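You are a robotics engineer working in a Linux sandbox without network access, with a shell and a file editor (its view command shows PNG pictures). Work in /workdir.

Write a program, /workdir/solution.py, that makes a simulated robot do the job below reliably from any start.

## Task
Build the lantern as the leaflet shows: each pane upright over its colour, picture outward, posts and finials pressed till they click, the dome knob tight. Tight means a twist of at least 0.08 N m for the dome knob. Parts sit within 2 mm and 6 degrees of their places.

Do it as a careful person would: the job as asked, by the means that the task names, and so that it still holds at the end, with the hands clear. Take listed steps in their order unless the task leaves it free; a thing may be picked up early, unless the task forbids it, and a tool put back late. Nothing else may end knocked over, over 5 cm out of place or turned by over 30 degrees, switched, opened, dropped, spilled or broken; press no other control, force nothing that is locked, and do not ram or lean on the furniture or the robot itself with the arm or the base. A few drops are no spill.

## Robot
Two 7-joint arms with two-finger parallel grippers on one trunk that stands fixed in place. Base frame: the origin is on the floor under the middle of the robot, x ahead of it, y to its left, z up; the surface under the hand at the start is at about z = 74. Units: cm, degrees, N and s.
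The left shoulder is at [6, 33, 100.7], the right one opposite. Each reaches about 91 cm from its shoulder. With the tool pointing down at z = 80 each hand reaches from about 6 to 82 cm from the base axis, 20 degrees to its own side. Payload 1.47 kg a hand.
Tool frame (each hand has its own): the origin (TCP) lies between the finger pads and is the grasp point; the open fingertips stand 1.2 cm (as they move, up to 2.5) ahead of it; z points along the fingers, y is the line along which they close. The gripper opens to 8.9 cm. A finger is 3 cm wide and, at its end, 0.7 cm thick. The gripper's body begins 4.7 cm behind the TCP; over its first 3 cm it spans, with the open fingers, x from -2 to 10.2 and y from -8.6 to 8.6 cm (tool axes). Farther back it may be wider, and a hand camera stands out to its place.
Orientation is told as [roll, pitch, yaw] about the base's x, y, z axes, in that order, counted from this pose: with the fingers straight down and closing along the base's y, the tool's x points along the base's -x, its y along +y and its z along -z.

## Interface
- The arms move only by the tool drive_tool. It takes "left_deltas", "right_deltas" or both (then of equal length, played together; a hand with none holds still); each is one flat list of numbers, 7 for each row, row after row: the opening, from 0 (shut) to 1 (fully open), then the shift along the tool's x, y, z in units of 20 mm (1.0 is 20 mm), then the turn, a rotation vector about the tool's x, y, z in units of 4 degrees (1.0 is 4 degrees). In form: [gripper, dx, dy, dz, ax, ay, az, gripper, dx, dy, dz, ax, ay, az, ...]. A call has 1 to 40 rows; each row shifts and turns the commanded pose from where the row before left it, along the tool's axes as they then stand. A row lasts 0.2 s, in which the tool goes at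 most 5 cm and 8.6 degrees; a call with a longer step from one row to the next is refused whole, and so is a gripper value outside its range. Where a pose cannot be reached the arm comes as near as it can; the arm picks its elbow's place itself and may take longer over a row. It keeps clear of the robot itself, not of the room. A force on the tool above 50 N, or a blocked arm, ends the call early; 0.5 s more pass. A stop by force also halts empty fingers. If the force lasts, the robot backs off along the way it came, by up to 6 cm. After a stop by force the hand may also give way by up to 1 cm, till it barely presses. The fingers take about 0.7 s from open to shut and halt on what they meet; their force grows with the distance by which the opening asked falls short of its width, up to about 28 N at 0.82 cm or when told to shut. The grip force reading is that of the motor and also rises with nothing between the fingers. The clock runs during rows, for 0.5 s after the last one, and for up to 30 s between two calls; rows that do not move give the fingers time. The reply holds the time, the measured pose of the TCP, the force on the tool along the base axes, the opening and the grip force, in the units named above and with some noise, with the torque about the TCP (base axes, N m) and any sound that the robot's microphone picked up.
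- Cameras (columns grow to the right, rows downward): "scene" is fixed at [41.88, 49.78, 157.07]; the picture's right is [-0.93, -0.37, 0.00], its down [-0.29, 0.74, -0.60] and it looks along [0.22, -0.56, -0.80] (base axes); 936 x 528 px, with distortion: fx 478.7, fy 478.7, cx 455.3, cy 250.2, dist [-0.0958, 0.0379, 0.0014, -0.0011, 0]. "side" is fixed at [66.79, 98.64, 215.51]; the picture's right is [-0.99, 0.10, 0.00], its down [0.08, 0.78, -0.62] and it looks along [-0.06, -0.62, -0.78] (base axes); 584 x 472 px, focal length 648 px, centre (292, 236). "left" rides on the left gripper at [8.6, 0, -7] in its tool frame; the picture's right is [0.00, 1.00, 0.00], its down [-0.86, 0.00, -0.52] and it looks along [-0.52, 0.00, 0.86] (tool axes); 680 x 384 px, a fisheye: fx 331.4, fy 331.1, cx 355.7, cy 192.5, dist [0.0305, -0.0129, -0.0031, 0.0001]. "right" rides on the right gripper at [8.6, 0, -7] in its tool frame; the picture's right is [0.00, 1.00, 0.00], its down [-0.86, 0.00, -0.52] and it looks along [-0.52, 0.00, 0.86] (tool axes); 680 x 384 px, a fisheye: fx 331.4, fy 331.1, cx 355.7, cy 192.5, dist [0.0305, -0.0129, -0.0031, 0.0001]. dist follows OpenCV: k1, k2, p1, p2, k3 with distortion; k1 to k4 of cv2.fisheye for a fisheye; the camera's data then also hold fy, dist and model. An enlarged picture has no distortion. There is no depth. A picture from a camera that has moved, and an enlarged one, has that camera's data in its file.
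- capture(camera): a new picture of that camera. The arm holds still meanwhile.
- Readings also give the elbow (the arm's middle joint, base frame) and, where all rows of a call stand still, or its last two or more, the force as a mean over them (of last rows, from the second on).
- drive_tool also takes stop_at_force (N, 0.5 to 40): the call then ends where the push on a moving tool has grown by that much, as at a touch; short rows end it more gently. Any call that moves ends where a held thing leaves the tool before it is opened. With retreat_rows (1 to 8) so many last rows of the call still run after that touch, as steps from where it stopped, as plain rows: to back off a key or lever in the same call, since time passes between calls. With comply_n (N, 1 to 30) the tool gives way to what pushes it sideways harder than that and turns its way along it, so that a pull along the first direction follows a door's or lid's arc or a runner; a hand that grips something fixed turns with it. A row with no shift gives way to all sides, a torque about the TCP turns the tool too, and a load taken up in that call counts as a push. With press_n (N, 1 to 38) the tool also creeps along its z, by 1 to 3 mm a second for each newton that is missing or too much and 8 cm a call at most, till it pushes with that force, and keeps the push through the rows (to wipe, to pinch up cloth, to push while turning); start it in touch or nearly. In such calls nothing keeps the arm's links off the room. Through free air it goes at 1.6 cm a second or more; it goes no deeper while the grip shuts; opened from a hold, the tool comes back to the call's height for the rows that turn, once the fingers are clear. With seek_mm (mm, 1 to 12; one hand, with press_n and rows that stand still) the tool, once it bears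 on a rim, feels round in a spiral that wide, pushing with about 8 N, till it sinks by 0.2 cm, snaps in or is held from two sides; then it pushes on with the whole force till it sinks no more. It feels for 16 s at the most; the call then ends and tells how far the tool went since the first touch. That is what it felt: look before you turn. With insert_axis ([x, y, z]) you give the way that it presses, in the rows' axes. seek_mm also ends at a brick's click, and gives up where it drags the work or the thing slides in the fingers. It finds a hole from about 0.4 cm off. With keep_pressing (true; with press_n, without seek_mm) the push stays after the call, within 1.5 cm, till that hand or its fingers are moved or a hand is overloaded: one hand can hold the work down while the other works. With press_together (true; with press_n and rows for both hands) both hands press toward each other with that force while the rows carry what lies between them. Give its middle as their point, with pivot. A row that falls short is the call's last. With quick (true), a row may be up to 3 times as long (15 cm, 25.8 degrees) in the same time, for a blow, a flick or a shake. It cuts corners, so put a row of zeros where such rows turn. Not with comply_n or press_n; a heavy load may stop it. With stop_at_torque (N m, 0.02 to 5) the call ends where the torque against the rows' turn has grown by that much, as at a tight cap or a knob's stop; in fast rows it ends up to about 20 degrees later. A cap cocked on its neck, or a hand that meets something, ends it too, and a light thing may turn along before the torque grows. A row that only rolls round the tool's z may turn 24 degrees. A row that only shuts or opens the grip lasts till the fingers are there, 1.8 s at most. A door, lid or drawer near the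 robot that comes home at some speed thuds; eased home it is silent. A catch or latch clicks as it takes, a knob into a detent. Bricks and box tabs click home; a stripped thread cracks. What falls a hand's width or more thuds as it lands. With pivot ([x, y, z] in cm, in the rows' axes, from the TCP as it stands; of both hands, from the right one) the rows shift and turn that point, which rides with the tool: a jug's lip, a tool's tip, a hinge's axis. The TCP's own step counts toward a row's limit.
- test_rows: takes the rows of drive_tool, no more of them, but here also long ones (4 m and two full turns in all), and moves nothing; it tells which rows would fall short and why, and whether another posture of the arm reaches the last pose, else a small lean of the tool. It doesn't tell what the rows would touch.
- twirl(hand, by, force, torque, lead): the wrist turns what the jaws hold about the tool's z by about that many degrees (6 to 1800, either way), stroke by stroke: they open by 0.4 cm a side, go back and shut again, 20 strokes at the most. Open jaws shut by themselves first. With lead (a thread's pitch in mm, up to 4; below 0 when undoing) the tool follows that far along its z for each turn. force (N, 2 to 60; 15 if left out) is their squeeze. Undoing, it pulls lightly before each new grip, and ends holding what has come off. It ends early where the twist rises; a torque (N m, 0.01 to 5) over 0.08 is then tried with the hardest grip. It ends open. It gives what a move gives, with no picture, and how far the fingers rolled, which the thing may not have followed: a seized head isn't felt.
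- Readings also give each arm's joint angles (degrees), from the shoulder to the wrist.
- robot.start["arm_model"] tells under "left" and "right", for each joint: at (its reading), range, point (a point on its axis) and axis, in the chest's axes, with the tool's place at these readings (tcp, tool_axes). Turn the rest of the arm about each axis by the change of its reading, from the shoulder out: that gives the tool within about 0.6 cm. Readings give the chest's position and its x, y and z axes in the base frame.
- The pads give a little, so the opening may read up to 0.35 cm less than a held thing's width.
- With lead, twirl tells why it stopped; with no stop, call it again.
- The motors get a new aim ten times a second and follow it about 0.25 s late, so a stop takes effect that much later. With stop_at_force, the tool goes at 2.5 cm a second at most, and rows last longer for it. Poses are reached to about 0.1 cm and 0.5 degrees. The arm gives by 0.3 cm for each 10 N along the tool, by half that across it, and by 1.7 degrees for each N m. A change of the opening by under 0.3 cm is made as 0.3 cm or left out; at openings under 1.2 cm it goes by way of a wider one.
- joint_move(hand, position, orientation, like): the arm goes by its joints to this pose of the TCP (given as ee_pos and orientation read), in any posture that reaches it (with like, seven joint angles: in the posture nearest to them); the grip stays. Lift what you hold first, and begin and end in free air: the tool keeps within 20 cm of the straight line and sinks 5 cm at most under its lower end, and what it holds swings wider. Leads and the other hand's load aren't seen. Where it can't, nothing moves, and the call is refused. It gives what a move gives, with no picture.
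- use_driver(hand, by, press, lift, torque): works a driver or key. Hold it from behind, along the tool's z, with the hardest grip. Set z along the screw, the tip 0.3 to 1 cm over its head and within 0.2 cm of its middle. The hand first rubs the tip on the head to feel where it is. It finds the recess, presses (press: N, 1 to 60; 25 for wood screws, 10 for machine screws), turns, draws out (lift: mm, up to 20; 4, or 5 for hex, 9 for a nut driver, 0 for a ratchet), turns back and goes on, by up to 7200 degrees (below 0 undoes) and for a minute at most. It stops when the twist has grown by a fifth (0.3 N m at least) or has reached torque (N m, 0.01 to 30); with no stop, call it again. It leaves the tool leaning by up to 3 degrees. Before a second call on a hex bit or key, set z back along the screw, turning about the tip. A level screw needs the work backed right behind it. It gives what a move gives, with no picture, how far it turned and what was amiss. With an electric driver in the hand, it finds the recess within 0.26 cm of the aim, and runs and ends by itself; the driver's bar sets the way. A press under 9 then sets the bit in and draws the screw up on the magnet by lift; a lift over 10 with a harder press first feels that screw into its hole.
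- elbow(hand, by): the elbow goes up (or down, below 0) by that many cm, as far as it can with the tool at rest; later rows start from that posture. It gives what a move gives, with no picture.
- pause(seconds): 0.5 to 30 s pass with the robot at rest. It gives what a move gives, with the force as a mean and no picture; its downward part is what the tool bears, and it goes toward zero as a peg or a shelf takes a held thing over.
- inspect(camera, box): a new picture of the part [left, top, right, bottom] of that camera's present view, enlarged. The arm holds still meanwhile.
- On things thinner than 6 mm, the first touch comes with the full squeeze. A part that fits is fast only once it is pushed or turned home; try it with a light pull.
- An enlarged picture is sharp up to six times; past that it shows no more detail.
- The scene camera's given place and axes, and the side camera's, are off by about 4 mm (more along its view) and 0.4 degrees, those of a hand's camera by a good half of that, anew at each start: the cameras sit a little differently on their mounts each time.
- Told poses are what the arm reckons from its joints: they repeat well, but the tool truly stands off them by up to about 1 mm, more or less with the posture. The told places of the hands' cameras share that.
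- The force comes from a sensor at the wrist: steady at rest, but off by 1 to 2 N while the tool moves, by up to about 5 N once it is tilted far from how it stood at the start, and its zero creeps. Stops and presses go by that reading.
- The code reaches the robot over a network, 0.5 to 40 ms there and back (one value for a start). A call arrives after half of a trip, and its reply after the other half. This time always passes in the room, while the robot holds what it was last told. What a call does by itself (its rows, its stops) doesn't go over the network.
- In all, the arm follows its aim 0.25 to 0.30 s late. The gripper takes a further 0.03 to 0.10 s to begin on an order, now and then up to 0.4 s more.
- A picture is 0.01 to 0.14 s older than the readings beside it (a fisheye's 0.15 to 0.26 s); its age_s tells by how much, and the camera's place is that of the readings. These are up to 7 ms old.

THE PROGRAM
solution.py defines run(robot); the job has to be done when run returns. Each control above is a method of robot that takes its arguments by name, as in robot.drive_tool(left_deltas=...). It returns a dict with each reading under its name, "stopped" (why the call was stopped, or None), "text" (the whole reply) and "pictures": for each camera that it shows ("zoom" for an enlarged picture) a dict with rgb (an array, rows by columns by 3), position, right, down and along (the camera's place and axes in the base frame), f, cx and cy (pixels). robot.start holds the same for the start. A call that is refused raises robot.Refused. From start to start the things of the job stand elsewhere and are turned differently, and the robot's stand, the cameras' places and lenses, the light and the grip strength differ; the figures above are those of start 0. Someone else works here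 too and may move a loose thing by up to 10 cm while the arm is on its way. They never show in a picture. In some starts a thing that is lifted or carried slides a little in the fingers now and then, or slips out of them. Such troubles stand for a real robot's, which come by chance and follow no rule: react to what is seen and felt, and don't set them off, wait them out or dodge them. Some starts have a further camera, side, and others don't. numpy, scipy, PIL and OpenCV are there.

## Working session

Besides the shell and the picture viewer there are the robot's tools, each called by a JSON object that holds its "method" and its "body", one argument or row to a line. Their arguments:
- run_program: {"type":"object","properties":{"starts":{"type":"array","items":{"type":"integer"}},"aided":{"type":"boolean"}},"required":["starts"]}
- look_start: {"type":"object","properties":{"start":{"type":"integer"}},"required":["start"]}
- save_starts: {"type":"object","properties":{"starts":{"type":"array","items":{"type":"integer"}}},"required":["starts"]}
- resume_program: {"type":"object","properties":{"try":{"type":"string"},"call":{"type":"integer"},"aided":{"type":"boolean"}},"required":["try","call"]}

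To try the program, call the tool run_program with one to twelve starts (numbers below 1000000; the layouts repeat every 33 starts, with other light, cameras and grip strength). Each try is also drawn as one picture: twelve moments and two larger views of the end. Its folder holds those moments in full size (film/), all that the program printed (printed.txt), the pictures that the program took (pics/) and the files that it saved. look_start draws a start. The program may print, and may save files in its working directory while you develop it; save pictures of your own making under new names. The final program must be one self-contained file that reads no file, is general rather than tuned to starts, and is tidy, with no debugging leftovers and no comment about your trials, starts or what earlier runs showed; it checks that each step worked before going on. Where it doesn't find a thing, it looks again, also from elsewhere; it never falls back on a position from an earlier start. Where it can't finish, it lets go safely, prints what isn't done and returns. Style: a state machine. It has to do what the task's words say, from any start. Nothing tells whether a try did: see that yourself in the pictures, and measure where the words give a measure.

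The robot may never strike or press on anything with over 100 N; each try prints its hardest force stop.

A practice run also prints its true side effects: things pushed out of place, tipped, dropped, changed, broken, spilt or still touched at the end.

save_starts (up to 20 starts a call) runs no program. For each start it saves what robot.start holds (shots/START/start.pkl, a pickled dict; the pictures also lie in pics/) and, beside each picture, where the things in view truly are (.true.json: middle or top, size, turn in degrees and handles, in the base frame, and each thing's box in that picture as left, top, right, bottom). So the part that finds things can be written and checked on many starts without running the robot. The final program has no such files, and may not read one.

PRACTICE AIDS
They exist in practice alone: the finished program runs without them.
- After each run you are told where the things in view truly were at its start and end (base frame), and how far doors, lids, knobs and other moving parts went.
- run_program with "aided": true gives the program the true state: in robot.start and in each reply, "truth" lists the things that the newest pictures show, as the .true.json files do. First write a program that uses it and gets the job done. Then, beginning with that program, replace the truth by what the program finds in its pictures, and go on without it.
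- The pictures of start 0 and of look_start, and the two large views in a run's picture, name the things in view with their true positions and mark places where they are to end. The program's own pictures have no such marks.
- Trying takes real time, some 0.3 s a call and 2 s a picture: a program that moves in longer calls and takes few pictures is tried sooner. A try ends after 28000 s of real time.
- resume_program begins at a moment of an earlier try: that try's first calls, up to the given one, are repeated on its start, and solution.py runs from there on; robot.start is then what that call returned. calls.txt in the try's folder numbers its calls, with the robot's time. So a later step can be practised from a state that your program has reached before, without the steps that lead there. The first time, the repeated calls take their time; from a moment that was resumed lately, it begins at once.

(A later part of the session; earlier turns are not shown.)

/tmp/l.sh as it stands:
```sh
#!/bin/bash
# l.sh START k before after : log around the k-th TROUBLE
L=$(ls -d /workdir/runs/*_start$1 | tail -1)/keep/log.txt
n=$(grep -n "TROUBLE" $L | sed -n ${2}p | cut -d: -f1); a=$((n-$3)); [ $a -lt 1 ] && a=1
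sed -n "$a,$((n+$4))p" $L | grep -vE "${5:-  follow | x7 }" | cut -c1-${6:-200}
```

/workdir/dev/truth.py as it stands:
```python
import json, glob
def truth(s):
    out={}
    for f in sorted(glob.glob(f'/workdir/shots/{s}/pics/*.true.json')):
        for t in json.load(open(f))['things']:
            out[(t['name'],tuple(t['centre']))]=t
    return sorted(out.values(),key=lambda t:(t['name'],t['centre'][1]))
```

{"method": "run_program", "body": {
  "starts": [613,620,624,625,626,627,628,629,630,631,632,633]
}}

```text
start 613: the program ran to its end; ended at 1959 s after 1123 calls; force stops 0; side effects: none; picture: runs/035_start613/film.png
truly, at the start (base frame, cm): battery tea light middle [62.3, 17.7, 76.6], turned -169.0 degrees; blue pane middle [68.8, 17.3, 80.3], turned -90.0 degrees; green pane middle [52.8, 17.3, 80.3], turned -90.0 degrees; yellow pane middle [68.8, 27.7, 80.3], turned -90.0 degrees; red pane middle [52.8, 27.7, 80.3], turned -90.0 degrees; lantern roof middle [62.0, -25.2, 77.6], turned -90.0 degrees; grooved post middle [74.0, -12.7, 80.8], turned -90.0 degrees; grooved post middle [74.0, -17.9, 80.8], turned -90.0 degrees; grooved post middle [74.0, -23.1, 80.8], turned -90.0 degrees; grooved post middle [74.0, -28.3, 80.8], turned -90.0 degrees; corner finial middle [66.2, -13.3, 75.7], turned 101.0 degrees; corner finial middle [54.9, -1.3, 75.7], turned 90.0 degrees; corner finial middle [45.6, -31.0, 75.7], turned 17.0 degrees; corner finial middle [45.6, -20.5, 75.7], turned 1.0 degrees; dome knob middle [60.8, -14.2, 76.2], turned -82.0 degrees; green project board middle [61.5, 1.0, 74.4], turned -90.0 degrees
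truly, at the end (base frame, cm): battery tea light middle [64.1, 1.3, 77.6], turned -178.0 degrees; blue pane middle [68.8, 0.6, 81.7], turned 81.0 degrees; green pane middle [64.8, 6.0, 81.7], turned 171.0 degrees; yellow pane middle [63.4, -3.4, 81.7], turned -8.0 degrees; red pane middle [59.4, 1.9, 81.7], turned -98.0 degrees; lantern roof middle [64.1, 1.3, 88.8], turned -8.0 degrees; grooved post middle [68.0, -4.1, 81.3], turned -99.0 degrees; grooved post middle [69.4, 5.2, 81.3], turned 171.0 degrees; grooved post middle [60.2, 6.7, 81.3], turned -8.0 degrees; grooved post middle [58.7, -2.6, 81.3], turned -9.0 degrees; corner finial middle [58.8, -2.8, 88.9], turned -7.0 degrees; corner finial middle [69.4, 5.3, 88.9], turned 147.0 degrees; corner finial middle [60.1, 6.6, 88.9], turned -39.0 degrees; corner finial middle [68.1, -4.0, 88.9], turned -100.0 degrees; dome knob middle [64.1, 1.3, 92.5], turned -65.0 degrees; front pane rack middle [53.0, 22.5, 75.9], turned -90.0 degrees
pick: the fingers did not close well on the finial
The lantern is built.
[1123 calls, 152 views, 2512s real, t=1959]

start 620: the program ran to its end; ended at 2026 s after 1148 calls; force stops 0; side effects: none; picture: runs/035_start620/film.png
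truly, at the start (base frame, cm): battery tea light middle [75.9, -0.7, 76.6], turned 87.0 degrees; blue pane middle [68.8, 17.3, 80.3], turned -90.0 degrees; green pane middle [52.8, 17.3, 80.3], turned -90.0 degrees; yellow pane middle [68.8, 27.7, 80.3], turned -90.0 degrees; red pane middle [52.8, 27.7, 80.3], turned -90.0 degrees; lantern roof middle [62.0, -25.2, 77.6], turned -90.0 degrees; grooved post middle [74.0, -12.7, 80.8], turned -90.0 degrees; grooved post middle [74.0, -17.9, 80.8], turned -90.0 degrees; grooved post middle [74.0, -23.1, 80.8], turned -90.0 degrees; grooved post middle [74.0, -28.3, 80.8], turned -90.0 degrees; corner finial middle [47.4, -1.6, 75.7], turned -71.0 degrees; corner finial middle [47.1, -8.7, 75.7], turned 84.0 degrees; corner finial middle [50.7, 2.5, 75.7], turned 91.0 degrees; corner finial middle [52.4, -2.7, 75.7], turned 95.0 degrees; dome knob middle [51.3, -16.6, 76.2], turned 23.0 degrees; front pane rack middle [53.0, 22.5, 75.9], turned -90.0 degrees
truly, at the end (base frame, cm): battery tea light middle [64.0, 1.1, 77.6], turned 88.0 degrees; blue pane middle [68.6, 1.1, 81.7], turned 90.0 degrees; green pane middle [64.0, 5.8, 81.7], turned 180.0 degrees; yellow pane middle [63.9, -3.6, 81.7], turned -1.0 degrees; red pane middle [59.3, 1.2, 81.7], turned -91.0 degrees; lantern roof middle [64.0, 1.1, 88.8], turned 1.0 degrees; grooved post middle [68.6, -3.6, 81.3], turned 180.0 degrees; grooved post middle [59.3, 5.9, 81.3], turned -91.0 degrees; grooved post middle [68.7, 5.8, 81.3], turned 180.0 degrees; grooved post middle [59.2, -3.5, 81.3], turned -1.0 degrees; corner finial middle [68.7, -3.5, 88.9], turned -58.0 degrees; corner finial middle [59.3, -3.6, 88.9], turned 34.0 degrees; corner finial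 middle [59.2, 5.8, 88.9], turned -175.0 degrees; corner finial middle [68.6, 5.9, 88.9], turned 111.0 degrees; dome knob middle [64.0, 1.1, 92.5], turned -54.0 degrees; front pane rack middle [53.0, 22.5, 75.9], turned -90.0 degrees
pick: the fingers did not close well on the finial
choose: the finial is not where it was
The lantern is built.
[1148 calls, 160 views, 2609s real, t=2026]

start 624: the program ran to its end; ended at 1870 s after 1070 calls; force stops 0; side effects: none; picture: runs/035_start624/film.png
truly, at the start (base frame, cm): battery tea light middle [72.5, 4.0, 76.6], turned -116.0 degrees; blue pane middle [63.8, 22.3, 80.3], turned -90.0 degrees; green pane middle [47.8, 22.3, 80.3], turned -90.0 degrees; yellow pane middle [63.8, 32.7, 80.3], turned -90.0 degrees; red pane middle [47.8, 32.7, 80.3], turned -90.0 degrees; lantern roof middle [55.7, -24.7, 77.6], turned 58.0 degrees; grooved post middle [69.0, -7.7, 80.8], turned -90.0 degrees; grooved post middle [69.0, -12.9, 80.8], turned -90.0 degrees; grooved post middle [69.0, -18.1, 80.8], turned -90.0 degrees; grooved post middle [69.0, -23.3, 80.8], turned -90.0 degrees; corner finial middle [50.3, -1.9, 75.7], turned -26.0 degrees; corner finial middle [42.6, -26.0, 75.7], turned -19.0 degrees; corner finial middle [40.6, 1.0, 75.7], turned 38.0 degrees; corner finial middle [43.1, -4.4, 75.7], turned 45.0 degrees; dome knob middle [50.2, -8.2, 76.2], turned -130.0 degrees; front pane rack middle [48.0, 27.5, 75.9], turned -90.0 degrees
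truly, at the end (base frame, cm): battery tea light middle [59.1, 6.1, 77.6], turned 31.0 degrees; blue pane middle [63.7, 6.2, 81.7], turned 89.0 degrees; green pane middle [59.1, 10.9, 81.7], turned 179.0 degrees; yellow pane middle [58.9, 1.5, 81.7], turned -1.0 degrees; red pane middle [54.4, 6.4, 81.7], turned -91.0 degrees; lantern roof middle [59.1, 6.2, 88.8], turned 180.0 degrees; grooved post middle [63.9, 10.8, 81.3], turned 179.0 degrees; grooved post middle [63.7, 1.4, 81.3], turned -1.0 degrees; grooved post middle [54.5, 11.0, 81.3], turned -1.0 degrees; grooved post middle [54.3, 1.6, 81.3], turned -1.0 degrees; corner finial middle [63.8, 10.9, 88.9], turned -175.0 degrees; corner finial middle [54.4, 1.5, 88.9], turned 0.0 degrees; corner finial middle [63.8, 1.5, 88.9], turned 4.0 degrees; corner finial middle [54.4, 10.9, 88.9], turned -1.0 degrees; dome knob middle [59.1, 6.2, 92.5], turned 31.0 degrees; front pane rack middle [48.0, 27.5, 75.9], turned -90.0 degrees
The lantern is built.
[1070 calls, 142 views, 2364s real, t=1870]

start 625: the program ran to its end; ended at 1754 s after 1018 calls; force stops 0; side effects: none; picture: runs/035_start625/film.png
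truly, at the start (base frame, cm): battery tea light middle [40.7, 3.9, 76.6], turned -174.0 degrees; blue pane middle [63.8, 7.3, 80.3], turned -90.0 degrees; green pane middle [47.8, 7.3, 80.3], turned -90.0 degrees; yellow pane middle [63.8, 17.7, 80.3], turned -90.0 degrees; red pane middle [47.8, 17.7, 80.3], turned -90.0 degrees; lantern roof middle [56.2, -36.6, 77.6], turned -80.0 degrees; grooved post middle [69.0, -22.7, 80.8], turned -90.0 degrees; grooved post middle [69.0, -27.9, 80.8], turned -90.0 degrees; grooved post middle [69.0, -33.1, 80.8], turned -90.0 degrees; grooved post middle [69.0, -38.3, 80.8], turned -90.0 degrees; corner finial middle [69.6, -17.8, 75.7], turned -9.0 degrees; corner finial middle [62.3, -24.5, 75.7], turned 55.0 degrees; corner finial middle [37.4, -18.4, 74.9], turned 134.0 degrees; corner finial middle [40.3, -7.1, 75.7], turned 78.0 degrees; dome knob middle [47.0, -24.4, 76.2], turned -87.0 degrees; front pane rack middle [48.0, 12.5, 75.9], turned -90.0 degrees
truly, at the end (base frame, cm): battery tea light middle [59.0, -9.0, 77.6], turned 37.0 degrees; blue pane middle [63.8, -9.1, 81.7], turned 90.0 degrees; green pane middle [59.0, -4.4, 81.7], turned 180.0 degrees; yellow pane middle [59.0, -13.8, 81.7], turned 0.0 degrees; red pane middle [54.3, -9.1, 81.7], turned -90.0 degrees; lantern roof middle [59.0, -9.1, 88.8], turned 91.0 degrees; grooved post middle [63.7, -4.4, 81.3], turned 0.0 degrees; grooved post middle [63.7, -13.8, 81.3], turned 0.0 degrees; grooved post middle [54.3, -4.3, 81.3], turned 0.0 degrees; grooved post middle [54.3, -13.7, 81.3], turned -1.0 degrees; corner finial middle [54.3, -4.4, 88.9], turned -2.0 degrees; corner finial middle [54.4, -13.8, 88.9], turned -1.0 degrees; corner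 finial middle [63.8, -13.7, 88.9], turned 69.0 degrees; corner finial middle [63.6, -4.3, 88.9], turned 33.0 degrees; dome knob middle [59.0, -9.1, 92.5], turned 31.0 degrees; front pane rack middle [47.9, 12.5, 75.9], turned -89.0 degrees
The lantern is built.
[1018 calls, 147 views, 2369s real, t=1754]

start 626: the program ran to its end; ended at 2047 s after 1153 calls; force stops 0; side effects: none; picture: runs/035_start626/film.png
truly, at the start (base frame, cm): battery tea light middle [71.8, 6.0, 76.6], turned -87.0 degrees; blue pane middle [63.8, 12.3, 80.3], turned -90.0 degrees; green pane middle [47.8, 12.3, 80.3], turned -90.0 degrees; yellow pane middle [63.8, 22.7, 80.3], turned -90.0 degrees; red pane middle [47.8, 22.7, 80.3], turned -90.0 degrees; lantern roof middle [57.0, -30.2, 77.6], turned -90.0 degrees; grooved post middle [69.0, -17.7, 80.8], turned -90.0 degrees; grooved post middle [69.0, -22.9, 80.8], turned -90.0 degrees; grooved post middle [69.0, -28.1, 80.8], turned -90.0 degrees; grooved post middle [69.0, -33.3, 80.8], turned -90.0 degrees; corner finial middle [38.6, -15.1, 74.9], turned 156.0 degrees; corner finial middle [42.2, -3.4, 75.7], turned 20.0 degrees; corner finial middle [45.7, -7.2, 75.7], turned 74.0 degrees; corner finial middle [70.0, -10.9, 75.7], turned -9.0 degrees; dome knob middle [46.5, -25.7, 76.2], turned -175.0 degrees; front pane rack middle [48.0, 17.5, 75.9], turned -90.0 degrees
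truly, at the end (base frame, cm): battery tea light middle [58.9, -3.8, 77.6], turned -122.0 degrees; blue pane middle [63.6, -4.0, 81.7], turned 87.0 degrees; green pane middle [59.2, 0.9, 81.7], turned 177.0 degrees; yellow pane middle [58.8, -8.5, 81.7], turned -3.0 degrees; red pane middle [54.2, -3.6, 81.7], turned -93.0 degrees; lantern roof middle [58.9, -3.8, 88.8], turned -2.0 degrees; grooved post middle [63.9, 0.7, 81.3], turned -3.0 degrees; grooved post middle [63.4, -8.7, 81.3], turned -3.0 degrees; grooved post middle [54.5, 1.1, 81.3], turned -3.0 degrees; grooved post middle [54.0, -8.3, 81.3], turned -3.0 degrees; corner finial middle [54.4, 1.0, 88.9], turned 30.0 degrees; corner finial middle [63.8, 0.8, 88.9], turned -5.0 degrees; corner finial middle [63.5, -8.6, 88.9], turned 0.0 degrees; corner finial middle [54.1, -8.4, 88.9], turned -4.0 degrees; dome knob middle [58.9, -3.8, 92.5], turned 30.0 degrees; front pane rack middle [47.9, 17.5, 75.9], turned -90.0 degrees
join: the pane slipped out of the fingers
The lantern is built.
[1153 calls, 164 views, 2611s real, t=2047]

start 627: the program ran to its end; ended at 2224 s after 1379 calls; force stops 0; side effects: none; picture: runs/035_start627/film.png
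truly, at the start (base frame, cm): battery tea light middle [70.2, 2.1, 76.6], turned 146.0 degrees; blue pane middle [63.8, 17.3, 80.3], turned -90.0 degrees; green pane middle [47.8, 17.3, 80.3], turned -90.0 degrees; yellow pane middle [63.8, 27.7, 80.3], turned -90.0 degrees; red pane middle [47.8, 27.7, 80.3], turned -90.0 degrees; lantern roof middle [55.6, -25.9, 77.6], turned -99.0 degrees; grooved post middle [69.0, -12.7, 80.8], turned -90.0 degrees; grooved post middle [69.0, -17.9, 80.8], turned -90.0 degrees; grooved post middle [69.0, -23.1, 80.8], turned -90.0 degrees; grooved post middle [69.0, -28.3, 80.8], turned -90.0 degrees; corner finial middle [41.5, -28.9, 75.7], turned -20.0 degrees; corner finial middle [44.3, 0.5, 75.7], turned -69.0 degrees; corner finial middle [44.6, -15.6, 75.7], turned -38.0 degrees; corner finial middle [49.6, -7.0, 75.7], turned 98.0 degrees; dome knob middle [49.8, -13.2, 76.2], turned -72.0 degrees; front pane rack middle [48.0, 22.5, 75.9], turned -90.0 degrees
truly, at the end (base frame, cm): battery tea light middle [58.8, 1.0, 77.6], turned 146.0 degrees; blue pane middle [63.5, 1.0, 81.7], turned 89.0 degrees; green pane middle [58.8, 5.8, 81.7], turned 179.0 degrees; yellow pane middle [58.8, -3.7, 81.7], turned -1.0 degrees; red pane middle [54.1, 1.1, 81.7], turned -91.0 degrees; lantern roof middle [58.8, 1.0, 88.8], turned 1.0 degrees; grooved post middle [63.5, 5.7, 81.3], turned 180.0 degrees; grooved post middle [63.5, -3.7, 81.3], turned -1.0 degrees; grooved post middle [54.1, 5.8, 81.3], turned 0.0 degrees; grooved post middle [54.1, -3.6, 81.3], turned 0.0 degrees; corner finial middle [54.1, -3.7, 88.9], turned 33.0 degrees; corner finial middle [63.5, -3.6, 88.9], turned -105.0 degrees; corner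 finial middle [54.1, 5.7, 88.9], turned -137.0 degrees; corner finial middle [63.5, 5.8, 88.9], turned -133.0 degrees; dome knob middle [58.8, 1.0, 92.5], turned 5.0 degrees; front pane rack middle [48.0, 22.5, 75.9], turned -90.0 degrees
join: the post does not go in
The lantern is built.
[1379 calls, 152 views, 3017s real, t=2224]

start 628: the program ran to its end; ended at 2007 s after 1186 calls; force stops 0; side effects: none; picture: runs/035_start628/film.png
truly, at the start (base frame, cm): battery tea light middle [52.8, 4.6, 76.6], turned -69.0 degrees; blue pane middle [68.8, 22.3, 80.3], turned -90.0 degrees; green pane middle [52.8, 22.3, 80.3], turned -90.0 degrees; yellow pane middle [68.8, 32.7, 80.3], turned -90.0 degrees; red pane middle [52.8, 32.7, 80.3], turned -90.0 degrees; lantern roof middle [61.8, -24.0, 77.6], turned 97.0 degrees; grooved post middle [74.0, -7.7, 80.8], turned -90.0 degrees; grooved post middle [74.0, -12.9, 80.8], turned -90.0 degrees; grooved post middle [74.0, -18.1, 80.8], turned -90.0 degrees; grooved post middle [74.0, -23.3, 80.8], turned -90.0 degrees; corner finial middle [46.3, -16.5, 75.7], turned 89.0 degrees; corner finial middle [45.9, 4.0, 75.7], turned -30.0 degrees; corner finial middle [47.9, 9.3, 75.7], turned -66.0 degrees; corner finial middle [53.4, -2.0, 75.7], turned 48.0 degrees; dome knob middle [60.4, -10.7, 76.2], turned -143.0 degrees; front pane rack middle [53.0, 27.5, 75.9], turned -90.0 degrees
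truly, at the end (base frame, cm): battery tea light middle [64.0, 5.9, 77.6], turned 140.0 degrees; blue pane middle [68.7, 5.7, 81.7], turned 88.0 degrees; green pane middle [64.2, 10.6, 81.7], turned 178.0 degrees; yellow pane middle [63.7, 1.2, 81.7], turned -2.0 degrees; red pane middle [59.3, 6.1, 81.7], turned -92.0 degrees; lantern roof middle [64.0, 5.9, 88.8], turned 179.0 degrees; grooved post middle [68.8, 10.4, 81.3], turned 178.0 degrees; grooved post middle [68.5, 1.0, 81.3], turned 177.0 degrees; grooved post middle [59.5, 10.8, 81.3], turned 177.0 degrees; grooved post middle [59.1, 1.4, 81.3], turned -3.0 degrees; corner finial middle [59.2, 1.3, 88.9], turned 119.0 degrees; corner finial middle [59.4, 10.7, 88.9], turned -106.0 degrees; corner finial middle [68.8, 10.5, 88.9], turned 1.0 degrees; corner finial middle [68.6, 1.1, 88.9], turned 163.0 degrees; dome knob middle [64.0, 5.9, 92.5], turned 59.0 degrees; front pane rack middle [52.9, 27.5, 75.9], turned -90.0 degrees
The lantern is built.
[1186 calls, 142 views, 2681s real, t=2007]

start 629: the program ran to its end; ended at 1878 s after 1085 calls; force stops 0; side effects: none; picture: runs/035_start629/film.png
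truly, at the start (base frame, cm): battery tea light middle [65.9, 3.5, 76.6], turned -121.0 degrees; blue pane middle [58.8, 12.3, 80.3], turned -90.0 degrees; green pane middle [42.8, 12.3, 80.3], turned -90.0 degrees; yellow pane middle [58.8, 22.7, 80.3], turned -90.0 degrees; red pane middle [42.8, 22.7, 80.3], turned -90.0 degrees; lantern roof middle [52.0, -30.2, 77.6], turned -90.0 degrees; grooved post middle [64.0, -17.7, 80.8], turned -90.0 degrees; grooved post middle [64.0, -22.9, 80.8], turned -90.0 degrees; grooved post middle [64.0, -28.1, 80.8], turned -90.0 degrees; grooved post middle [64.0, -33.3, 80.8], turned -90.0 degrees; corner finial middle [63.7, -1.1, 75.7], turned 61.0 degrees; corner finial middle [37.6, -3.1, 75.7], turned 49.0 degrees; corner finial middle [37.0, -37.0, 75.7], turned -28.0 degrees; corner finial middle [39.2, -19.2, 75.7], turned 85.0 degrees; dome knob middle [43.4, -18.3, 76.2], turned -74.0 degrees; lantern base middle [54.0, -4.0, 75.8], turned -90.0 degrees
truly, at the end (base frame, cm): battery tea light middle [53.9, -4.1, 77.6], turned -8.0 degrees; blue pane middle [58.5, -4.8, 81.7], turned 82.0 degrees; green pane middle [54.6, 0.6, 81.7], turned 172.0 degrees; yellow pane middle [53.2, -8.7, 81.7], turned -8.0 degrees; red pane middle [49.3, -3.4, 81.7], turned -98.0 degrees; lantern roof middle [53.9, -4.1, 88.8], turned -8.0 degrees; grooved post middle [59.3, -0.1, 81.3], turned -8.0 degrees; grooved post middle [57.9, -9.4, 81.3], turned -9.0 degrees; grooved post middle [50.0, 1.3, 81.3], turned -9.0 degrees; grooved post middle [48.6, -8.0, 81.3], turned -9.0 degrees; corner finial middle [59.2, 0.0, 88.9], turned -21.0 degrees; corner finial middle [58.0, -9.3, 88.9], turned -8.0 degrees; corner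 finial middle [48.6, -8.1, 88.9], turned 22.0 degrees; corner finial middle [49.9, 1.2, 88.9], turned -21.0 degrees; dome knob middle [53.9, -4.1, 92.5], turned 123.0 degrees; front pane rack middle [43.0, 17.5, 75.9], turned -90.0 degrees
pick: the dome knob is not where it was
The lantern is built.
[1085 calls, 154 views, 2519s real, t=1878]

start 630: the program ran to its end; ended at 3060 s after 1589 calls; force stops 0; side effects: none; picture: runs/035_start630/film.png
truly, at the start (base frame, cm): battery tea light middle [67.6, 3.1, 76.6], turned -74.0 degrees; blue pane middle [58.8, 17.3, 80.3], turned -90.0 degrees; green pane middle [42.8, 17.3, 80.3], turned -90.0 degrees; yellow pane middle [58.8, 27.7, 80.3], turned -90.0 degrees; red pane middle [42.8, 27.7, 80.3], turned -90.0 degrees; lantern roof middle [52.0, -25.2, 77.6], turned -90.0 degrees; grooved post middle [64.0, -12.7, 80.8], turned -90.0 degrees; grooved post middle [64.0, -17.9, 80.8], turned -90.0 degrees; grooved post middle [64.0, -23.1, 80.8], turned -90.0 degrees; grooved post middle [64.0, -28.3, 80.8], turned -90.0 degrees; corner finial middle [33.9, -14.3, 74.9], turned 117.0 degrees; corner finial middle [36.4, 7.4, 75.7], turned 102.0 degrees; corner finial middle [43.6, -3.2, 75.7], turned -21.0 degrees; corner finial middle [41.5, -6.9, 75.7], turned 2.0 degrees; dome knob middle [49.2, -13.3, 76.2], turned -44.0 degrees; front pane rack middle [43.0, 22.5, 75.9], turned -90.0 degrees
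truly, at the end (base frame, cm): battery tea light middle [54.2, 0.9, 77.6], turned 36.0 degrees; blue pane middle [58.8, 0.3, 81.7], turned 83.0 degrees; green pane middle [54.7, 5.6, 81.7], turned 173.0 degrees; yellow pane middle [53.5, -3.8, 81.7], turned -7.0 degrees; red pane middle [49.4, 1.5, 81.7], turned -97.0 degrees; lantern roof middle [54.1, 0.9, 88.8], turned -6.0 degrees; grooved post middle [59.3, 5.0, 81.3], turned -7.0 degrees; grooved post middle [58.2, -4.3, 81.3], turned -7.0 degrees; grooved post middle [50.0, 6.1, 81.3], turned -6.0 degrees; grooved post middle [48.9, -3.2, 81.3], turned -96.0 degrees; corner finial middle [49.0, -3.3, 88.9], turned 119.0 degrees; corner finial middle [58.3, -4.2, 88.9], turned -3.0 degrees; corner finial middle [59.3, 5.1, 88.9], turned -157.0 degrees; corner finial middle [49.9, 6.0, 88.9], turned -154.0 degrees; dome knob middle [54.1, 0.9, 92.5], turned -35.0 degrees; front pane rack middle [39.9, 23.2, 75.9], turned -106.0 degrees
join: the post slipped out of the fingers
join: the pane slipped out of the fingers
pick: the fingers did not close well on the pane
pick: the fingers did not close well on the pane
pick: the fingers met something on their way
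join: the pane slipped out of the fingers
The lantern is built.
[1589 calls, 220 views, 3896s real, t=3060]

start 631: the program ran to its end; ended at 2039 s after 1192 calls; force stops 0; side effects: none; picture: runs/035_start631/film.png
truly, at the start (base frame, cm): battery tea light middle [63.4, -7.4, 76.6], turned -178.0 degrees; blue pane middle [58.8, 12.3, 80.3], turned -90.0 degrees; green pane middle [42.8, 12.3, 80.3], turned -90.0 degrees; yellow pane middle [58.8, 22.7, 80.3], turned -90.0 degrees; red pane middle [42.8, 22.7, 80.3], turned -90.0 degrees; lantern roof middle [52.0, -30.2, 77.6], turned -90.0 degrees; grooved post middle [64.0, -17.7, 80.8], turned -90.0 degrees; grooved post middle [64.0, -22.9, 80.8], turned -90.0 degrees; grooved post middle [64.0, -28.1, 80.8], turned -90.0 degrees; grooved post middle [64.0, -33.3, 80.8], turned -90.0 degrees; corner finial middle [33.8, -15.0, 74.9], turned 166.0 degrees; corner finial middle [34.4, -39.5, 75.4], turned -122.0 degrees; corner finial middle [40.8, -6.3, 75.7], turned -42.0 degrees; corner finial middle [70.7, -38.8, 74.9], turned -57.0 degrees; dome knob middle [40.3, -19.1, 76.2], turned -87.0 degrees; post rack middle [64.0, -25.5, 75.5], turned -90.0 degrees
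truly, at the end (base frame, cm): battery tea light middle [54.0, -4.0, 77.6], turned -118.0 degrees; blue pane middle [58.7, -4.2, 81.7], turned 88.0 degrees; green pane middle [54.2, 0.7, 81.7], turned 178.0 degrees; yellow pane middle [53.9, -8.7, 81.7], turned -2.0 degrees; red pane middle [49.3, -3.9, 81.7], turned -92.0 degrees; lantern roof middle [54.0, -4.0, 88.8], turned -1.0 degrees; grooved post middle [58.9, 0.6, 81.3], turned -2.0 degrees; grooved post middle [58.6, -8.8, 81.3], turned -2.0 degrees; grooved post middle [49.5, 0.9, 81.3], turned -2.0 degrees; grooved post middle [49.2, -8.5, 81.3], turned -2.0 degrees; corner finial middle [49.4, 0.8, 88.9], turned -92.0 degrees; corner finial middle [58.6, -8.8, 88.9], turned -154.0 degrees; corner finial middle [58.8, 0.6, 88.9], turned -59.0 degrees; corner finial middle [49.2, -8.6, 88.9], turned 9.0 degrees; dome knob middle [54.0, -4.0, 92.5], turned -120.0 degrees; front pane rack middle [42.9, 17.5, 75.9], turned -90.0 degrees
pick: the tea light is not where it was
join: the post does not go in
The lantern is built.
[1192 calls, 158 views, 2603s real, t=2038]

start 632: the program ran to its end; ended at 1827 s after 1062 calls; force stops 0; side effects: none; picture: runs/035_start632/film.png
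truly, at the start (base frame, cm): battery tea light middle [42.2, 9.6, 76.6], turned -21.0 degrees; blue pane middle [63.8, 22.3, 80.3], turned -90.0 degrees; green pane middle [47.8, 22.3, 80.3], turned -90.0 degrees; yellow pane middle [63.8, 32.7, 80.3], turned -90.0 degrees; red pane middle [47.8, 32.7, 80.3], turned -90.0 degrees; lantern roof middle [57.0, -20.2, 77.6], turned -90.0 degrees; grooved post middle [69.0, -7.7, 80.8], turned -90.0 degrees; grooved post middle [69.0, -12.9, 80.8], turned -90.0 degrees; grooved post middle [69.0, -18.1, 80.8], turned -90.0 degrees; grooved post middle [69.0, -23.3, 80.8], turned -90.0 degrees; corner finial middle [71.0, 1.0, 75.7], turned -31.0 degrees; corner finial middle [48.4, 10.9, 75.7], turned 17.0 degrees; corner finial middle [48.5, 3.7, 75.7], turned 15.0 degrees; corner finial middle [59.6, -6.3, 75.7], turned -38.0 degrees; dome knob middle [48.0, -6.9, 76.2], turned 29.0 degrees; front pane rack middle [48.0, 27.5, 75.9], turned -90.0 degrees
truly, at the end (base frame, cm): battery tea light middle [59.0, 5.9, 77.6], turned -170.0 degrees; blue pane middle [63.7, 5.9, 81.7], turned 91.0 degrees; green pane middle [58.9, 10.7, 81.7], turned -179.0 degrees; yellow pane middle [59.1, 1.2, 81.7], turned 1.0 degrees; red pane middle [54.3, 5.8, 81.7], turned -89.0 degrees; lantern roof middle [59.0, 5.9, 88.8], turned 1.0 degrees; grooved post middle [63.6, 10.7, 81.3], turned -179.0 degrees; grooved post middle [63.8, 1.3, 81.3], turned 1.0 degrees; grooved post middle [54.2, 10.5, 81.3], turned -179.0 degrees; grooved post middle [54.4, 1.1, 81.3], turned 1.0 degrees; corner finial middle [54.2, 10.5, 88.9], turned -95.0 degrees; corner finial middle [54.4, 1.1, 88.9], turned 52.0 degrees; corner finial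 middle [63.6, 10.7, 88.9], turned 44.0 degrees; corner finial middle [63.8, 1.3, 88.9], turned -11.0 degrees; dome knob middle [59.0, 5.9, 92.5], turned 36.0 degrees; front pane rack middle [47.9, 27.5, 75.9], turned -90.0 degrees
The lantern is built.
[1062 calls, 142 views, 2389s real, t=1827]

start 633: the program ran to its end; ended at 2347 s after 1319 calls; force stops 0; side effects: none; picture: runs/035_start633/film.png
truly, at the start (base frame, cm): battery tea light middle [51.7, 5.0, 76.6], turned -178.0 degrees; blue pane middle [68.8, 17.3, 80.3], turned -90.0 degrees; green pane middle [52.8, 17.3, 80.3], turned -90.0 degrees; yellow pane middle [68.8, 27.7, 80.3], turned -90.0 degrees; red pane middle [52.8, 27.7, 80.3], turned -90.0 degrees; lantern roof middle [62.0, -25.2, 77.6], turned -90.0 degrees; grooved post middle [74.0, -12.7, 80.8], turned -90.0 degrees; grooved post middle [74.0, -17.9, 80.8], turned -90.0 degrees; grooved post middle [74.0, -23.1, 80.8], turned -90.0 degrees; grooved post middle [74.0, -28.3, 80.8], turned -90.0 degrees; corner finial middle [73.1, -4.1, 75.7], turned -24.0 degrees; corner finial middle [73.6, 0.7, 75.7], turned 20.0 degrees; corner finial middle [47.8, -1.2, 75.7], turned 66.0 degrees; corner finial middle [46.6, -22.3, 75.7], turned 75.0 degrees; dome knob middle [55.0, -15.6, 76.2], turned -121.0 degrees; front pane rack middle [53.0, 22.5, 75.9], turned -90.0 degrees
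truly, at the end (base frame, cm): battery tea light middle [64.3, 1.1, 77.6], turned -126.0 degrees; blue pane middle [68.1, -1.9, 81.7], turned 53.0 degrees; green pane middle [67.1, 4.7, 81.7], turned 143.0 degrees; yellow pane middle [61.5, -2.8, 81.7], turned -37.0 degrees; red pane middle [60.6, 3.8, 81.7], turned -127.0 degrees; lantern roof middle [64.3, 1.0, 88.8], turned -37.0 degrees; grooved post middle [65.2, -5.6, 81.3], turned 142.0 degrees; grooved post middle [63.5, 7.6, 81.3], turned 143.0 degrees; grooved post middle [57.7, 0.1, 81.3], turned -37.0 degrees; grooved post middle [70.9, 1.9, 81.3], turned 143.0 degrees; corner finial middle [57.7, 0.0, 88.9], turned -155.0 degrees; corner finial middle [65.3, -5.6, 88.9], turned 8.0 degrees; corner finial middle [70.9, 1.9, 88.9], turned 144.0 degrees; corner finial middle [63.4, 7.6, 88.9], turned 21.0 degrees; dome knob middle [64.3, 1.0, 92.5], turned -126.0 degrees; front pane rack middle [53.0, 22.5, 75.9], turned -90.0 degrees
pick: the fingers met something on their way
set_down: the finial slipped out of the fingers
choose: the finial is not where it was
fasten: there is no way to fasten the dome knob
check: the roof is not in its place
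The lantern is built.
[1319 calls, 195 views, 2829s real, t=2346]
```

```bash
cd /workdir; /tmp/l.sh 633 4 30 150 " x7 |guess|  follow|view" 200 | sed -E 's/mat \[.*post r[^|]*\|//' | grep -vE "test:|fly left" | head -70; grep -h "twirl" runs/035*/keep/log.txt | cut -c1-200 | head -50
```

```text
1202 1987.5    fit dome knob x1 support 0.70 [-0.02  0.03  0.  ] [ 0.4  0.6 -0.1]
1202 1987.5    fit dome knob x1 support 0.74 [-0.02  0.03 -0.  ] [ 0.6  1.3 -9.1]
1205 1994.0    grip 0.00 -> 2.84 [-0.1 -0.  -0. ]
1206 1995.5 JOIN [2382s]
1208 1999.9    fly right True 6s [64.   1.  98.2] lean 10 cam 180 [   1.   45.   53.   68.  -42.   76. -129.] slack 5.3
1210 1999.9    fit roof x1 support 0.73 [-0.02  0.06 -0.07] [ 0.  -0.1 -0.2]
1210 1999.9    fit roof x1 support 0.68 [ 0.   -0.08  0.07] [0.  0.1 0.1]
1210 1999.9    fit dome knob x2 support 0.64 [-0.16  0.01  0.12] [-0.1  4.1  0.1]
1210 1999.9    fit dome knob x2 support 0.64 [-0.15  0.01  0.12] [-0.   4.2  0.1]
1210 1999.9    fit dome knob x2 support 0.63 [-0.16  0.01  0.12] [0.  4.4 0. ]
1215 2005.5    fit roof x1 support 0.69 [-0.03  0.03 -0.06] [-0.3 -0.   0.1]
1215 2005.5    fit roof x1 support 0.69 [-0.01 -0.12  0.03] [-0.   0.1  0. ]
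1215 2005.5    fit dome knob x2 support 0.64 [ 0.01  0.   -0.02] [-0.   1.6  0. ]
1215 2005.5    fit dome knob x2 support 0.64 [ 0.01  0.   -0.02] [-0.   1.7  0. ]
1215 2005.5    fit dome knob x2 support 0.64 [ 0.01  0.   -0.02] [-0.   1.7  0. ]
1223 2015.5    feel 0.55 left -0.16 z 94.33 force [-0.3  1.6  0.6] aside [-0.04 -0.03] calls 6
1226 2018.9    feel 0.78 left 0.74 z 94.29 force [-0.9  0.3  5.3] aside [0.   0.06] calls 3
1230 2023.8    grip 4.40 -> 4.36 [-0.1  0.2 -0.1]
1231 2026.2 VERIFY [2435s]
1232 2026.2    fit roof x1 support 0.70 [ 0.02 -0.   -0.04] [ 0.  -0.  -0.1]
1232 2026.2    fit dome knob x1 support 0.67 [-0.04  0.02 -0.11] [1.6 2.9 0.1]
1232 2026.2 CHOOSE [2436s]
1232 2026.2 FASTEN [2436s]
1232 2026.2 !! TROUBLE there is no way to fasten the dome knob
1232 2026.2 RECOVER [2436s]
1237 2039.5    fly right True 7s [ 43.7 -33.7 113.7] lean 28 cam -121 [-64. -33.  31. 118.  44.  94.  86.] slack 22.5
1239 2041.8 SURVEY [2446s]
1241 2046.3    fly right True 4s [ 32.5 -20.4 108.9] lean 8 cam 180 [-63. -77.  37. 129.  46. 111. 151.] slack 28.1
1244 2053.5    fly right True 6s [ 48.2 -20.4 106. ] lean 36 cam -0 [-36. -48.  48. 142.  41.  41. -11.] slack 32.9
1247 2056.9    fly right True 3s [ 48.2   1.6 106. ] lean 36 cam -0 [-48. -50.  75. 117.  39.  48.  16.] slack 21.4
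1250 2063.3    fly right True 5s [ 43.7 -33.7 113.7] lean 28 cam -121 [-62. -33.  30. 118.  43.  93.  86.] slack 22.5
1263 2088.3    survey missing [] 1s
1263 2088.3       pane r [53.1, 22.6, 75.3] t1 h0 | pane r [69.6, 22.7,
1263 2088.3 CHOOSE [2491s]
1263 2088.3 FASTEN [2491s]
1266 2094.8    fit roof x1 support 0.76 [-0.05  0.09 -0.09] [-0.1 -0.   0.2]
1270 2163.0    twirl 1080.0 [64.07, 0.9, 93.84] [-0.9, -1.8, -0.3] 4.25
1271 2224.1    twirl 1010.0 [64.2, 0.93, 93.6] [-0.8, -2.2, -0.3] 4.25
1272 2247.1    stopped twirl the twist at the wrist rose to the torque asked for
1272 2247.1    twirl 86.0 [64.26, 0.93, 93.55] [-1.2, -1.6, -0.3] 4.28
1273 2248.6 CHOOSE [2743s]
1273 2248.6 CHECK [2743s]
1276 2252.4    fit roof x1 support 0.17 [0.13 0.31 0.03] [-0.3 -0.2 -0. ]
1276 2252.4    fit roof x1 support 0.19 [0.09 0.23 0.05] [-1.  -0.7  1.1]
1276 2252.4    fit roof x1 support 0.17 [0.13 0.31 0.03] [-0.3 -0.2 -0. ]
1276 2252.4    fit finial x1 support 0.20 [-0.16  0.08  0.06] [0.2 0.8 0. ]
1276 2252.4    fit roof x1 support 0.17 [0.13 0.31 0.03] [-0.3 -0.2 -0. ]
1276 2252.4    fit finial x1 support 0.14 [-0.   -0.14  0.06] [ 0.  -0.6 -0. ]
1276 2252.4    fit roof x1 support 0.17 [0.13 0.31 0.03] [-0.3 -0.2 -0. ]
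1276 2252.4    fit finial x1 support 0.08 [0.07 0.03 0.12] [-0.1  0.  -0. ]
1276 2252.4    fit roof x1 support 0.17 [0.13 0.31 0.03] [-0.3 -0.2 -0. ]
1276 2252.4    fit finial x1 support 0.19 [ 0.04 -0.17 -0.13] [-0.3 -0.4  0. ]
1276 2252.4    fit roof x1 support 0.17 [0.13 0.31 0.03] [-0.3 -0.2 -0. ]
1276 2252.4    fit dome knob x1 support 0.77 [ 0.14 -0.07  0.02] [ 1.6  3.3 -0.6]
1280 2263.2    fit roof x1 support 0.12 [ 0.3  -0.16 -0.1 ] [-0.2  0.1  1. ]
1280 2263.2    fit roof x1 support 0.13 [ 0.25  0.01 -0.16] [1.  0.2 0.9]
1280 2263.2    fit roof x1 support 0.12 [ 0.3  -0.16 -0.1 ] [-0.2  0.1  1. ]
1280 2263.2    fit finial x1 support 0.09 [-0.05 -0.02 -0.03] [-0.2  0.2  0. ]
1280 2263.2    fit roof x1 support 0.12 [ 0.3  -0.16 -0.1 ] [-0.2  0.1  1. ]
1280 2263.2    fit finial x1 support 0.18 [-0.19  0.05  0.01] [-0.6 -0.4 -0. ]
1280 2263.2    fit roof x1 support 0.12 [ 0.3  -0.16 -0.1 ] [-0.2  0.1  1. ]
1280 2263.2    fit finial x1 support 0.15 [0.07 0.01 0.02] [-0.3  0.1 -0. ]
1280 2263.2    fit roof x1 support 0.12 [ 0.3  -0.16 -0.1 ] [-0.2  0.1  1. ]
1280 2263.2    fit finial x1 support 0.11 [ 0.   -0.11 -0.16] [0.3 0.1 0. ]
1283 2269.3    fit roof x1 support 0.14 [0.04 0.11 0.05] [-0.2 -0.   2.2]
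1283 2269.3    fit roof x1 support 0.15 [0.03 0.12 0.13] [-1.4  0.7  2.2]
1283 2269.3    fit roof x1 support 0.14 [0.04 0.11 0.05] [-0.2 -0.   2.2]
1283 2269.3    fit finial x1 support 0.12 [-0.2   0.04  0.07] [ 0.6  1.1 -0. ]
1283 2269.3    fit roof x1 support 0.14 [0.04 0.11 0.05] [-0.2 -0.   2.2]
1283 2269.3    fit finial x1 support 0.11 [ 0.16 -0.12  0.11] [-0.6 -0.1 -0. ]
1114 1845.4    twirl 930.0 [64.09, 1.05, 93.84] [0.9, 0.0, 0.1] 4.24
1115 1906.0    twirl 910.0 [64.06, 1.16, 93.84] [1.0, -0.1, 0.0] 4.24
1116 1940.2    stopped twirl the twist at the wrist rose to the torque asked for
1116 1940.2    twirl 293.0 [64.12, 1.29, 93.79] [0.9, -0.3, 0.1] 4.24
1136 1909.2    twirl 950.0 [63.93, 1.06, 93.97] [-0.3, 0.0, 0.2] 4.23
1137 1969.8    twirl 900.0 [64.01, 1.01, 93.96] [-0.2, -0.2, 0.1] 4.23
1138 2004.5    stopped twirl the twist at the wrist rose to the torque asked for
1138 2004.5    twirl 290.0 [63.94, 1.06, 93.92] [-0.2, -0.1, 0.1] 4.29
1061 1760.6    twirl 1050.0 [59.04, 6.2, 93.92] [0.4, 1.2, -0.2] 4.25
1062 1830.3    twirl 1080.0 [59.13, 6.16, 93.78] [0.2, 1.7, -0.2] 4.25
1063 1850.8    stopped twirl the twist at the wrist rose to the torque asked for
1063 1850.8    twirl 21.0 [59.14, 6.12, 93.82] [0.1, 1.5, 0.0] 4.25
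1010 1648.9    twirl 960.0 [58.98, -9.03, 94.0] [0.2, 0.1, 0.4] 4.25
1011 1708.5    twirl 910.0 [59.04, -9.04, 93.76] [0.4, -0.1, 0.7] 4.25
1012 1742.7    stopped twirl the twist at the wrist rose to the torque asked for
1012 1742.7    twirl 284.0 [59.0, -9.11, 93.75] [0.1, 0.2, 0.6] 4.25
1145 1940.7    twirl 990.0 [59.08, -3.99, 94.11] [0.0, 0.4, 0.1] 4.24
1146 2001.3    twirl 910.0 [59.03, -3.89, 94.1] [-0.4, 0.3, 0.4] 4.24
1147 2035.3    stopped twirl the twist at the wrist rose to the torque asked for
1147 2035.3    twirl 257.0 [58.91, -3.83, 94.09] [0.0, 0.3, 0.1] 4.32
1371 2118.1    twirl 990.0 [58.92, 1.14, 93.84] [0.5, 0.6, 0.4] 4.24
1372 2178.9    twirl 900.0 [58.87, 1.06, 93.78] [0.3, 0.4, 0.4] 4.24
1373 2212.7    stopped twirl the twist at the wrist rose to the torque asked for
1373 2212.7    twirl 265.0 [58.9, 0.99, 93.79] [0.4, 0.3, 0.4] 4.28
1177 1894.1    twirl 1050.0 [64.03, 5.81, 94.04] [0.0, -0.2, 0.3] 4.25
1178 1953.9    twirl 910.0 [64.05, 5.84, 93.83] [0.0, 0.0, 0.4] 4.25
1179 1986.9    stopped twirl the twist at the wrist rose to the torque asked for
1179 1986.9    twirl 183.0 [64.07, 5.93, 93.77] [0.1, 0.0, 0.1] 4.25
1076 1765.2    twirl 920.0 [53.91, -4.08, 94.12] [0.1, -0.8, -0.4] 4.2
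1077 1825.3    twirl 910.0 [53.94, -4.1, 93.96] [-0.2, -1.0, -0.4] 4.28
1078 1860.6    stopped twirl the twist at the wrist rose to the torque asked for
1078 1860.6    twirl 309.0 [53.92, -4.08, 93.95] [0.0, -0.9, -0.6] 4.17
1581 2954.1    twirl 950.0 [53.93, 0.88, 93.97] [0.0, -0.5, -0.6] 4.24
1582 3014.8    twirl 910.0 [54.0, 0.85, 93.92] [-0.3, -0.4, -0.6] 4.24
1583 3048.7    stopped twirl the twist at the wrist rose to the torque asked for
1583 3048.7    twirl 283.0 [54.05, 0.84, 93.9] [-0.5, -0.4, -0.5] 4.24
1183 1936.5    twirl 1080.0 [53.91, -4.01, 93.93] [-0.2, -0.3, 0.2] 4.24
1184 1997.0    twirl 900.0 [53.99, -4.07, 93.75] [-0.2, -0.2, 0.2] 4.24
1185 2021.4    stopped twirl the twist at the wrist rose to the torque asked for
1185 2021.4    twirl 132.0 [53.97, -4.04, 93.75] [-0.3, -0.3, 0.3] 4.24
1054 1722.7    twirl 1020.0 [58.95, 5.86, 93.96] [-0.2, -0.4, -0.6] 4.25
1055 1782.3    twirl 910.0 [58.95, 5.93, 93.69] [0.0, -0.3, -0.8] 4.25
1056 1815.8    stopped twirl the twist at the wrist rose to the torque asked for
1056 1815.8    twirl 234.0 [58.93, 5.87, 93.64] [-0.2, -0.1, -0.6] 4.29
1270 2163.0    twirl 1080.0 [64.07, 0.9, 93.84] [-0.9, -1.8, -0.3] 4.25
1271 2224.1    twirl 1010.0 [64.2, 0.93, 93.6] [-0.8, -2.2, -0.3] 4.25
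1272 2247.1    stopped twirl the twist at the wrist rose to the torque asked for
1272 2247.1    twirl 86.0 [64.26, 0.93, 93.55] [-1.2, -1.6, -0.3] 4.28
```

```bash
cd /workdir; sed -n 1,200p dev/plantest.py | head -90; grep -B1 -A2 FASTEN runs/035_start6{13,20,33,28}/keep/log.txt | grep -E "fly.*lean 0 " | tail -8 | cut -c1-200
```

```text
"""offline: plan every step of every layout with true poses and a kinematic stand-in for the robot"""
import sys; sys.path.insert(0,'/workdir/dev')
from off import *
from truth import truth
import core
class Fake:
    class Refused(Exception): pass
    def __init__(s,n):
        s.start=pickle.load(open(f'/workdir/shots/{n}/start.pkl','rb')); s.r=dict(s.start); s.hands={}; s.tests=0; s.swings=0
    def capture(s,camera): return s.r
    def walk(s,kw):
        (k,rows),=[(k,v) for k,v in kw.items() if k.endswith('deltas')]
        h=s.hands[k[:-7]]; p=h.pose; q=h.joints; worst=0; ok=True
        for r in np.reshape(rows,(-1,7)):
            goal=p@frame(spin(r[4:]*4),r[1:4]*2)
            for g in blend(p,goal,shift=8,turn=20):
                q2=h.chain.solve(g,q)
                if q2 is None: ok=False
                else: q=q2
                if abs(q[6])>195: ok=False
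            p=goal
        return h,p,q,r[0],ok
    def drive_tool(s,**kw):
        h,p,q,o,ok=s.walk(kw)
        s.r=dict(s.r); n=h.name
        s.r[n+'_ee_pos']=p[:3,3]; s.r[n+'_orientation']=Rotation.from_matrix(p[:3,:3]@TOOL_DOWN).as_euler('xyz',degrees=True); s.r[n+'_joint angles']=q
        s.r[n+'_finger_gap']=o*8.9; s.r['stopped']=None
        return s.r
    def joint_move(s,hand,position,orientation,like):
        h=s.hands[hand]; p=frame(Rotation.from_euler('xyz',orientation,degrees=True).as_matrix()@TOOL_DOWN,position); q=h.chain.solve(p,np.array(like,float))
        s.r=dict(s.r); s.r[hand+'_ee_pos']=position; s.r[hand+'_orientation']=orientation; s.r[hand+'_joint angles']=q; s.swings+=1; return s.r
    def test_rows(s,**kw):
        s.tests+=1
        return {'text':'ok' if s.walk(kw)[-1] else 'fall short'}
def LEAF(n,b):
    for t in truth(n):
        if 'leaflet' in t['name']: return t['centre'][0]-8.9-b[0]
    return 23 if n in (11,16,5,15,23,3,25,26,30) else 17
def setup(n):
    F=Fake(n); link=Link(F); B=Bench(); P=Pilot(link,B); F.hands={h.name:h for h in P.hands}
    T=truth(n); g=[t for t in T if t['name']=='green pane'][0]['centre']; b=np.array([round(g[0]+11.2),round(g[1]-16.3),74.8])
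    B.base.pose=turned(0,b); B.mat.pose=turned(0,b+[-2.5,0,-0.8]); B.leaflet.pose=turned(0,b+[LEAF(n,b),0,-0.8])
    B.racks[0].pose=turned(0,b+[10,-21.5,0]); B.racks[1].pose=turned(0,b+[-11,21.5,0]); B.racks[2].pose=turned(0,b+[5,21.5,0])
    posts=iter(B.posts); fin=iter(B.finials); rng=np.random.default_rng(n)
    for t in T:
        c=np.array(t['centre']); nm=t['name']
        if nm=='grooved post': next(posts).pose=turned(0,(*c[:2],76.3))
        elif nm.endswith('pane'): B.panes[nm.split()[0]].pose=turned(180,(*c[:2],75.4))
        elif nm=='lantern roof': B.roof.pose=turned(t['yaw'],(*c[:2],74.8))
        elif nm in('corner finial','dome knob','battery tea light'):
            th={'d':B.knob,'b':B.tea_light}.get(nm[0]) or next(fin)
            R=spin(Z*(t['yaw']+rng.choice([0,90,180,270])))@spin(Y*t['tilt'])
            th.pose=frame(R,c-R@Z*t['size'][2]/2); B.tidy(th)
    return F,link,B,P,Planner(P,B),b
def describe(job):
    t=job.part.pose@inv(job.grasp.hold); g=job.tool(0)
    return f"{job.aim.name[0]}:{job.part.shape.name[:4]}:{job.hand.name[0].upper()}[{angle(t[:3,2],-Z):.0f}°/{heading(t[:3,0]):.0f}>{angle(g[:3,2],-Z):.0f}°/{heading(g[:3,0]):.0f} c{job.grasp.cost:.1f}]"
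TOPS=[]
def do(job,P,B,pl):
    h,part,giver=job.hand,job.part,P.holder
    if job.aim is Aim.PUSH:
        h.opening=0.0; P.follow(h,job.way); h.drive(blend(h.pose,part.pose@inv(job.grasp.hold))); h.drive(blend(h.pose,job.tool(0))); h.drive(blend(h.pose,backed(h.pose,6))); part.pose=job.goal; return
    if not h.part:
        h.opening=job.grasp.opening; P.follow(h,job.way); lift=pl.lift(part); grip=part.pose@inv(job.grasp.hold)
        h.drive(blend(h.pose,grip)); h.grip(job.grasp.width)
        h.part,h.hold,h.held_width=part,job.grasp.hold,job.grasp.width
        if giver: giver.let_go(giver.width+1.6,10)
        else: h.shift(Z*lift)
    low,high=job.heights
    f=P.follow; P.follow=lambda hand,way: (hand.part and TOPS.append(np.mean([heights(w@hand.load)[0]-74.8 for w in way])),f(hand,way))
    try: P.travel(h,job.tool(high),leeway(job.tool(low)))
    finally: P.follow=f
    if job.aim is Aim.OFFER: return
    h.drive(blend(h.pose,job.tool(low))); h.let_go(job.grasp.opening,APPROACH); part.pose=job.goal
    if job.seat is not None: part.seat=job.seat
    elif part.shape.profile and not part.lies: part.pose=levelled(job.goal,74.8)
    B.tidy(part)
def build(part,P,B,pl,out,b,every=False):
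    for k in range(5):
        for h in P.hands:
            if h.wound_up: P.park(h)
        t1=time.time(); j=pl.next_job(part,False); dt=time.time()-t1
        if not j: out.append('NONE:'+part.shape.name+str((part.middle-b).round(0))+f'{dt:.0f}s'); return False
        usual=j.aim is Aim.JOIN and j.grasp.cost<0.1 or j.aim is Aim.SET_DOWN and part.lies and j.grasp.cost<1.2 and angle(j.goal[:3,2],Z)<30
        if every or not usual or dt>4: out.append(describe(j)+(f'{dt:.0f}s' if dt>4 else ''))
        do(j,P,B,pl)
        if j.seat is not None: return True
    out.append('LOOP'); return False
if __name__=='__main__':
  for n in map(int,sys.argv[1:]):
runs/035_start620/keep/log.txt-1028 1674.2    fly right True 4s [58.9 -3.7 98.5] lean 0 cam 120 [  56.   31.  -38.   78.   19.   77. -102.] slack 7.4
runs/035_start633/keep/log.txt- 547  980.9    fly right True 4s [59.1 -3.9 95.2] lean 0 cam 120 [-18.  58.  83.  78. -57.  90. -62.] slack 8.5
runs/035_start633/keep/log.txt-1133 1881.0    fly right True 5s [59.2 -3.9 98.5] lean 0 cam 120 [  5.  30.  33.  78. -16.  77. -81.] slack 7.3
runs/035_start633/keep/log.txt-1265 2094.8    fly left True 4s [64.1  1.  99.6] lean 0 cam 90 [ 16.  46.  28.  48. -20.  89. 126.] slack 1.6
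runs/035_start628/keep/log.txt- 471  758.0    fly right True 4s [58.9  1.1 95.1] lean 0 cam 121 [ -8.  57.  76.  70. -54.  90. -62.] slack 6.2
runs/035_start628/keep/log.txt- 962 1499.0    fly left True 4s [58.9 10.7 98.6] lean 0 cam 61 [ 36.  20. -16.  88.   6.  72.  80.] slack 10.1
runs/035_start628/keep/log.txt-1066 1653.3    fly right True 4s [58.9  0.9 98.4] lean 0 cam 120 [ 40.  33. -11.  70.   6.  78. -91.] slack 5.3
runs/035_start628/keep/log.txt-1173 1827.2    fly left True 1s [64.   5.8 99.7] lean 0 cam -29 [ 49.  43. -44.  60.  29.  87. -17.] slack 3.6
```

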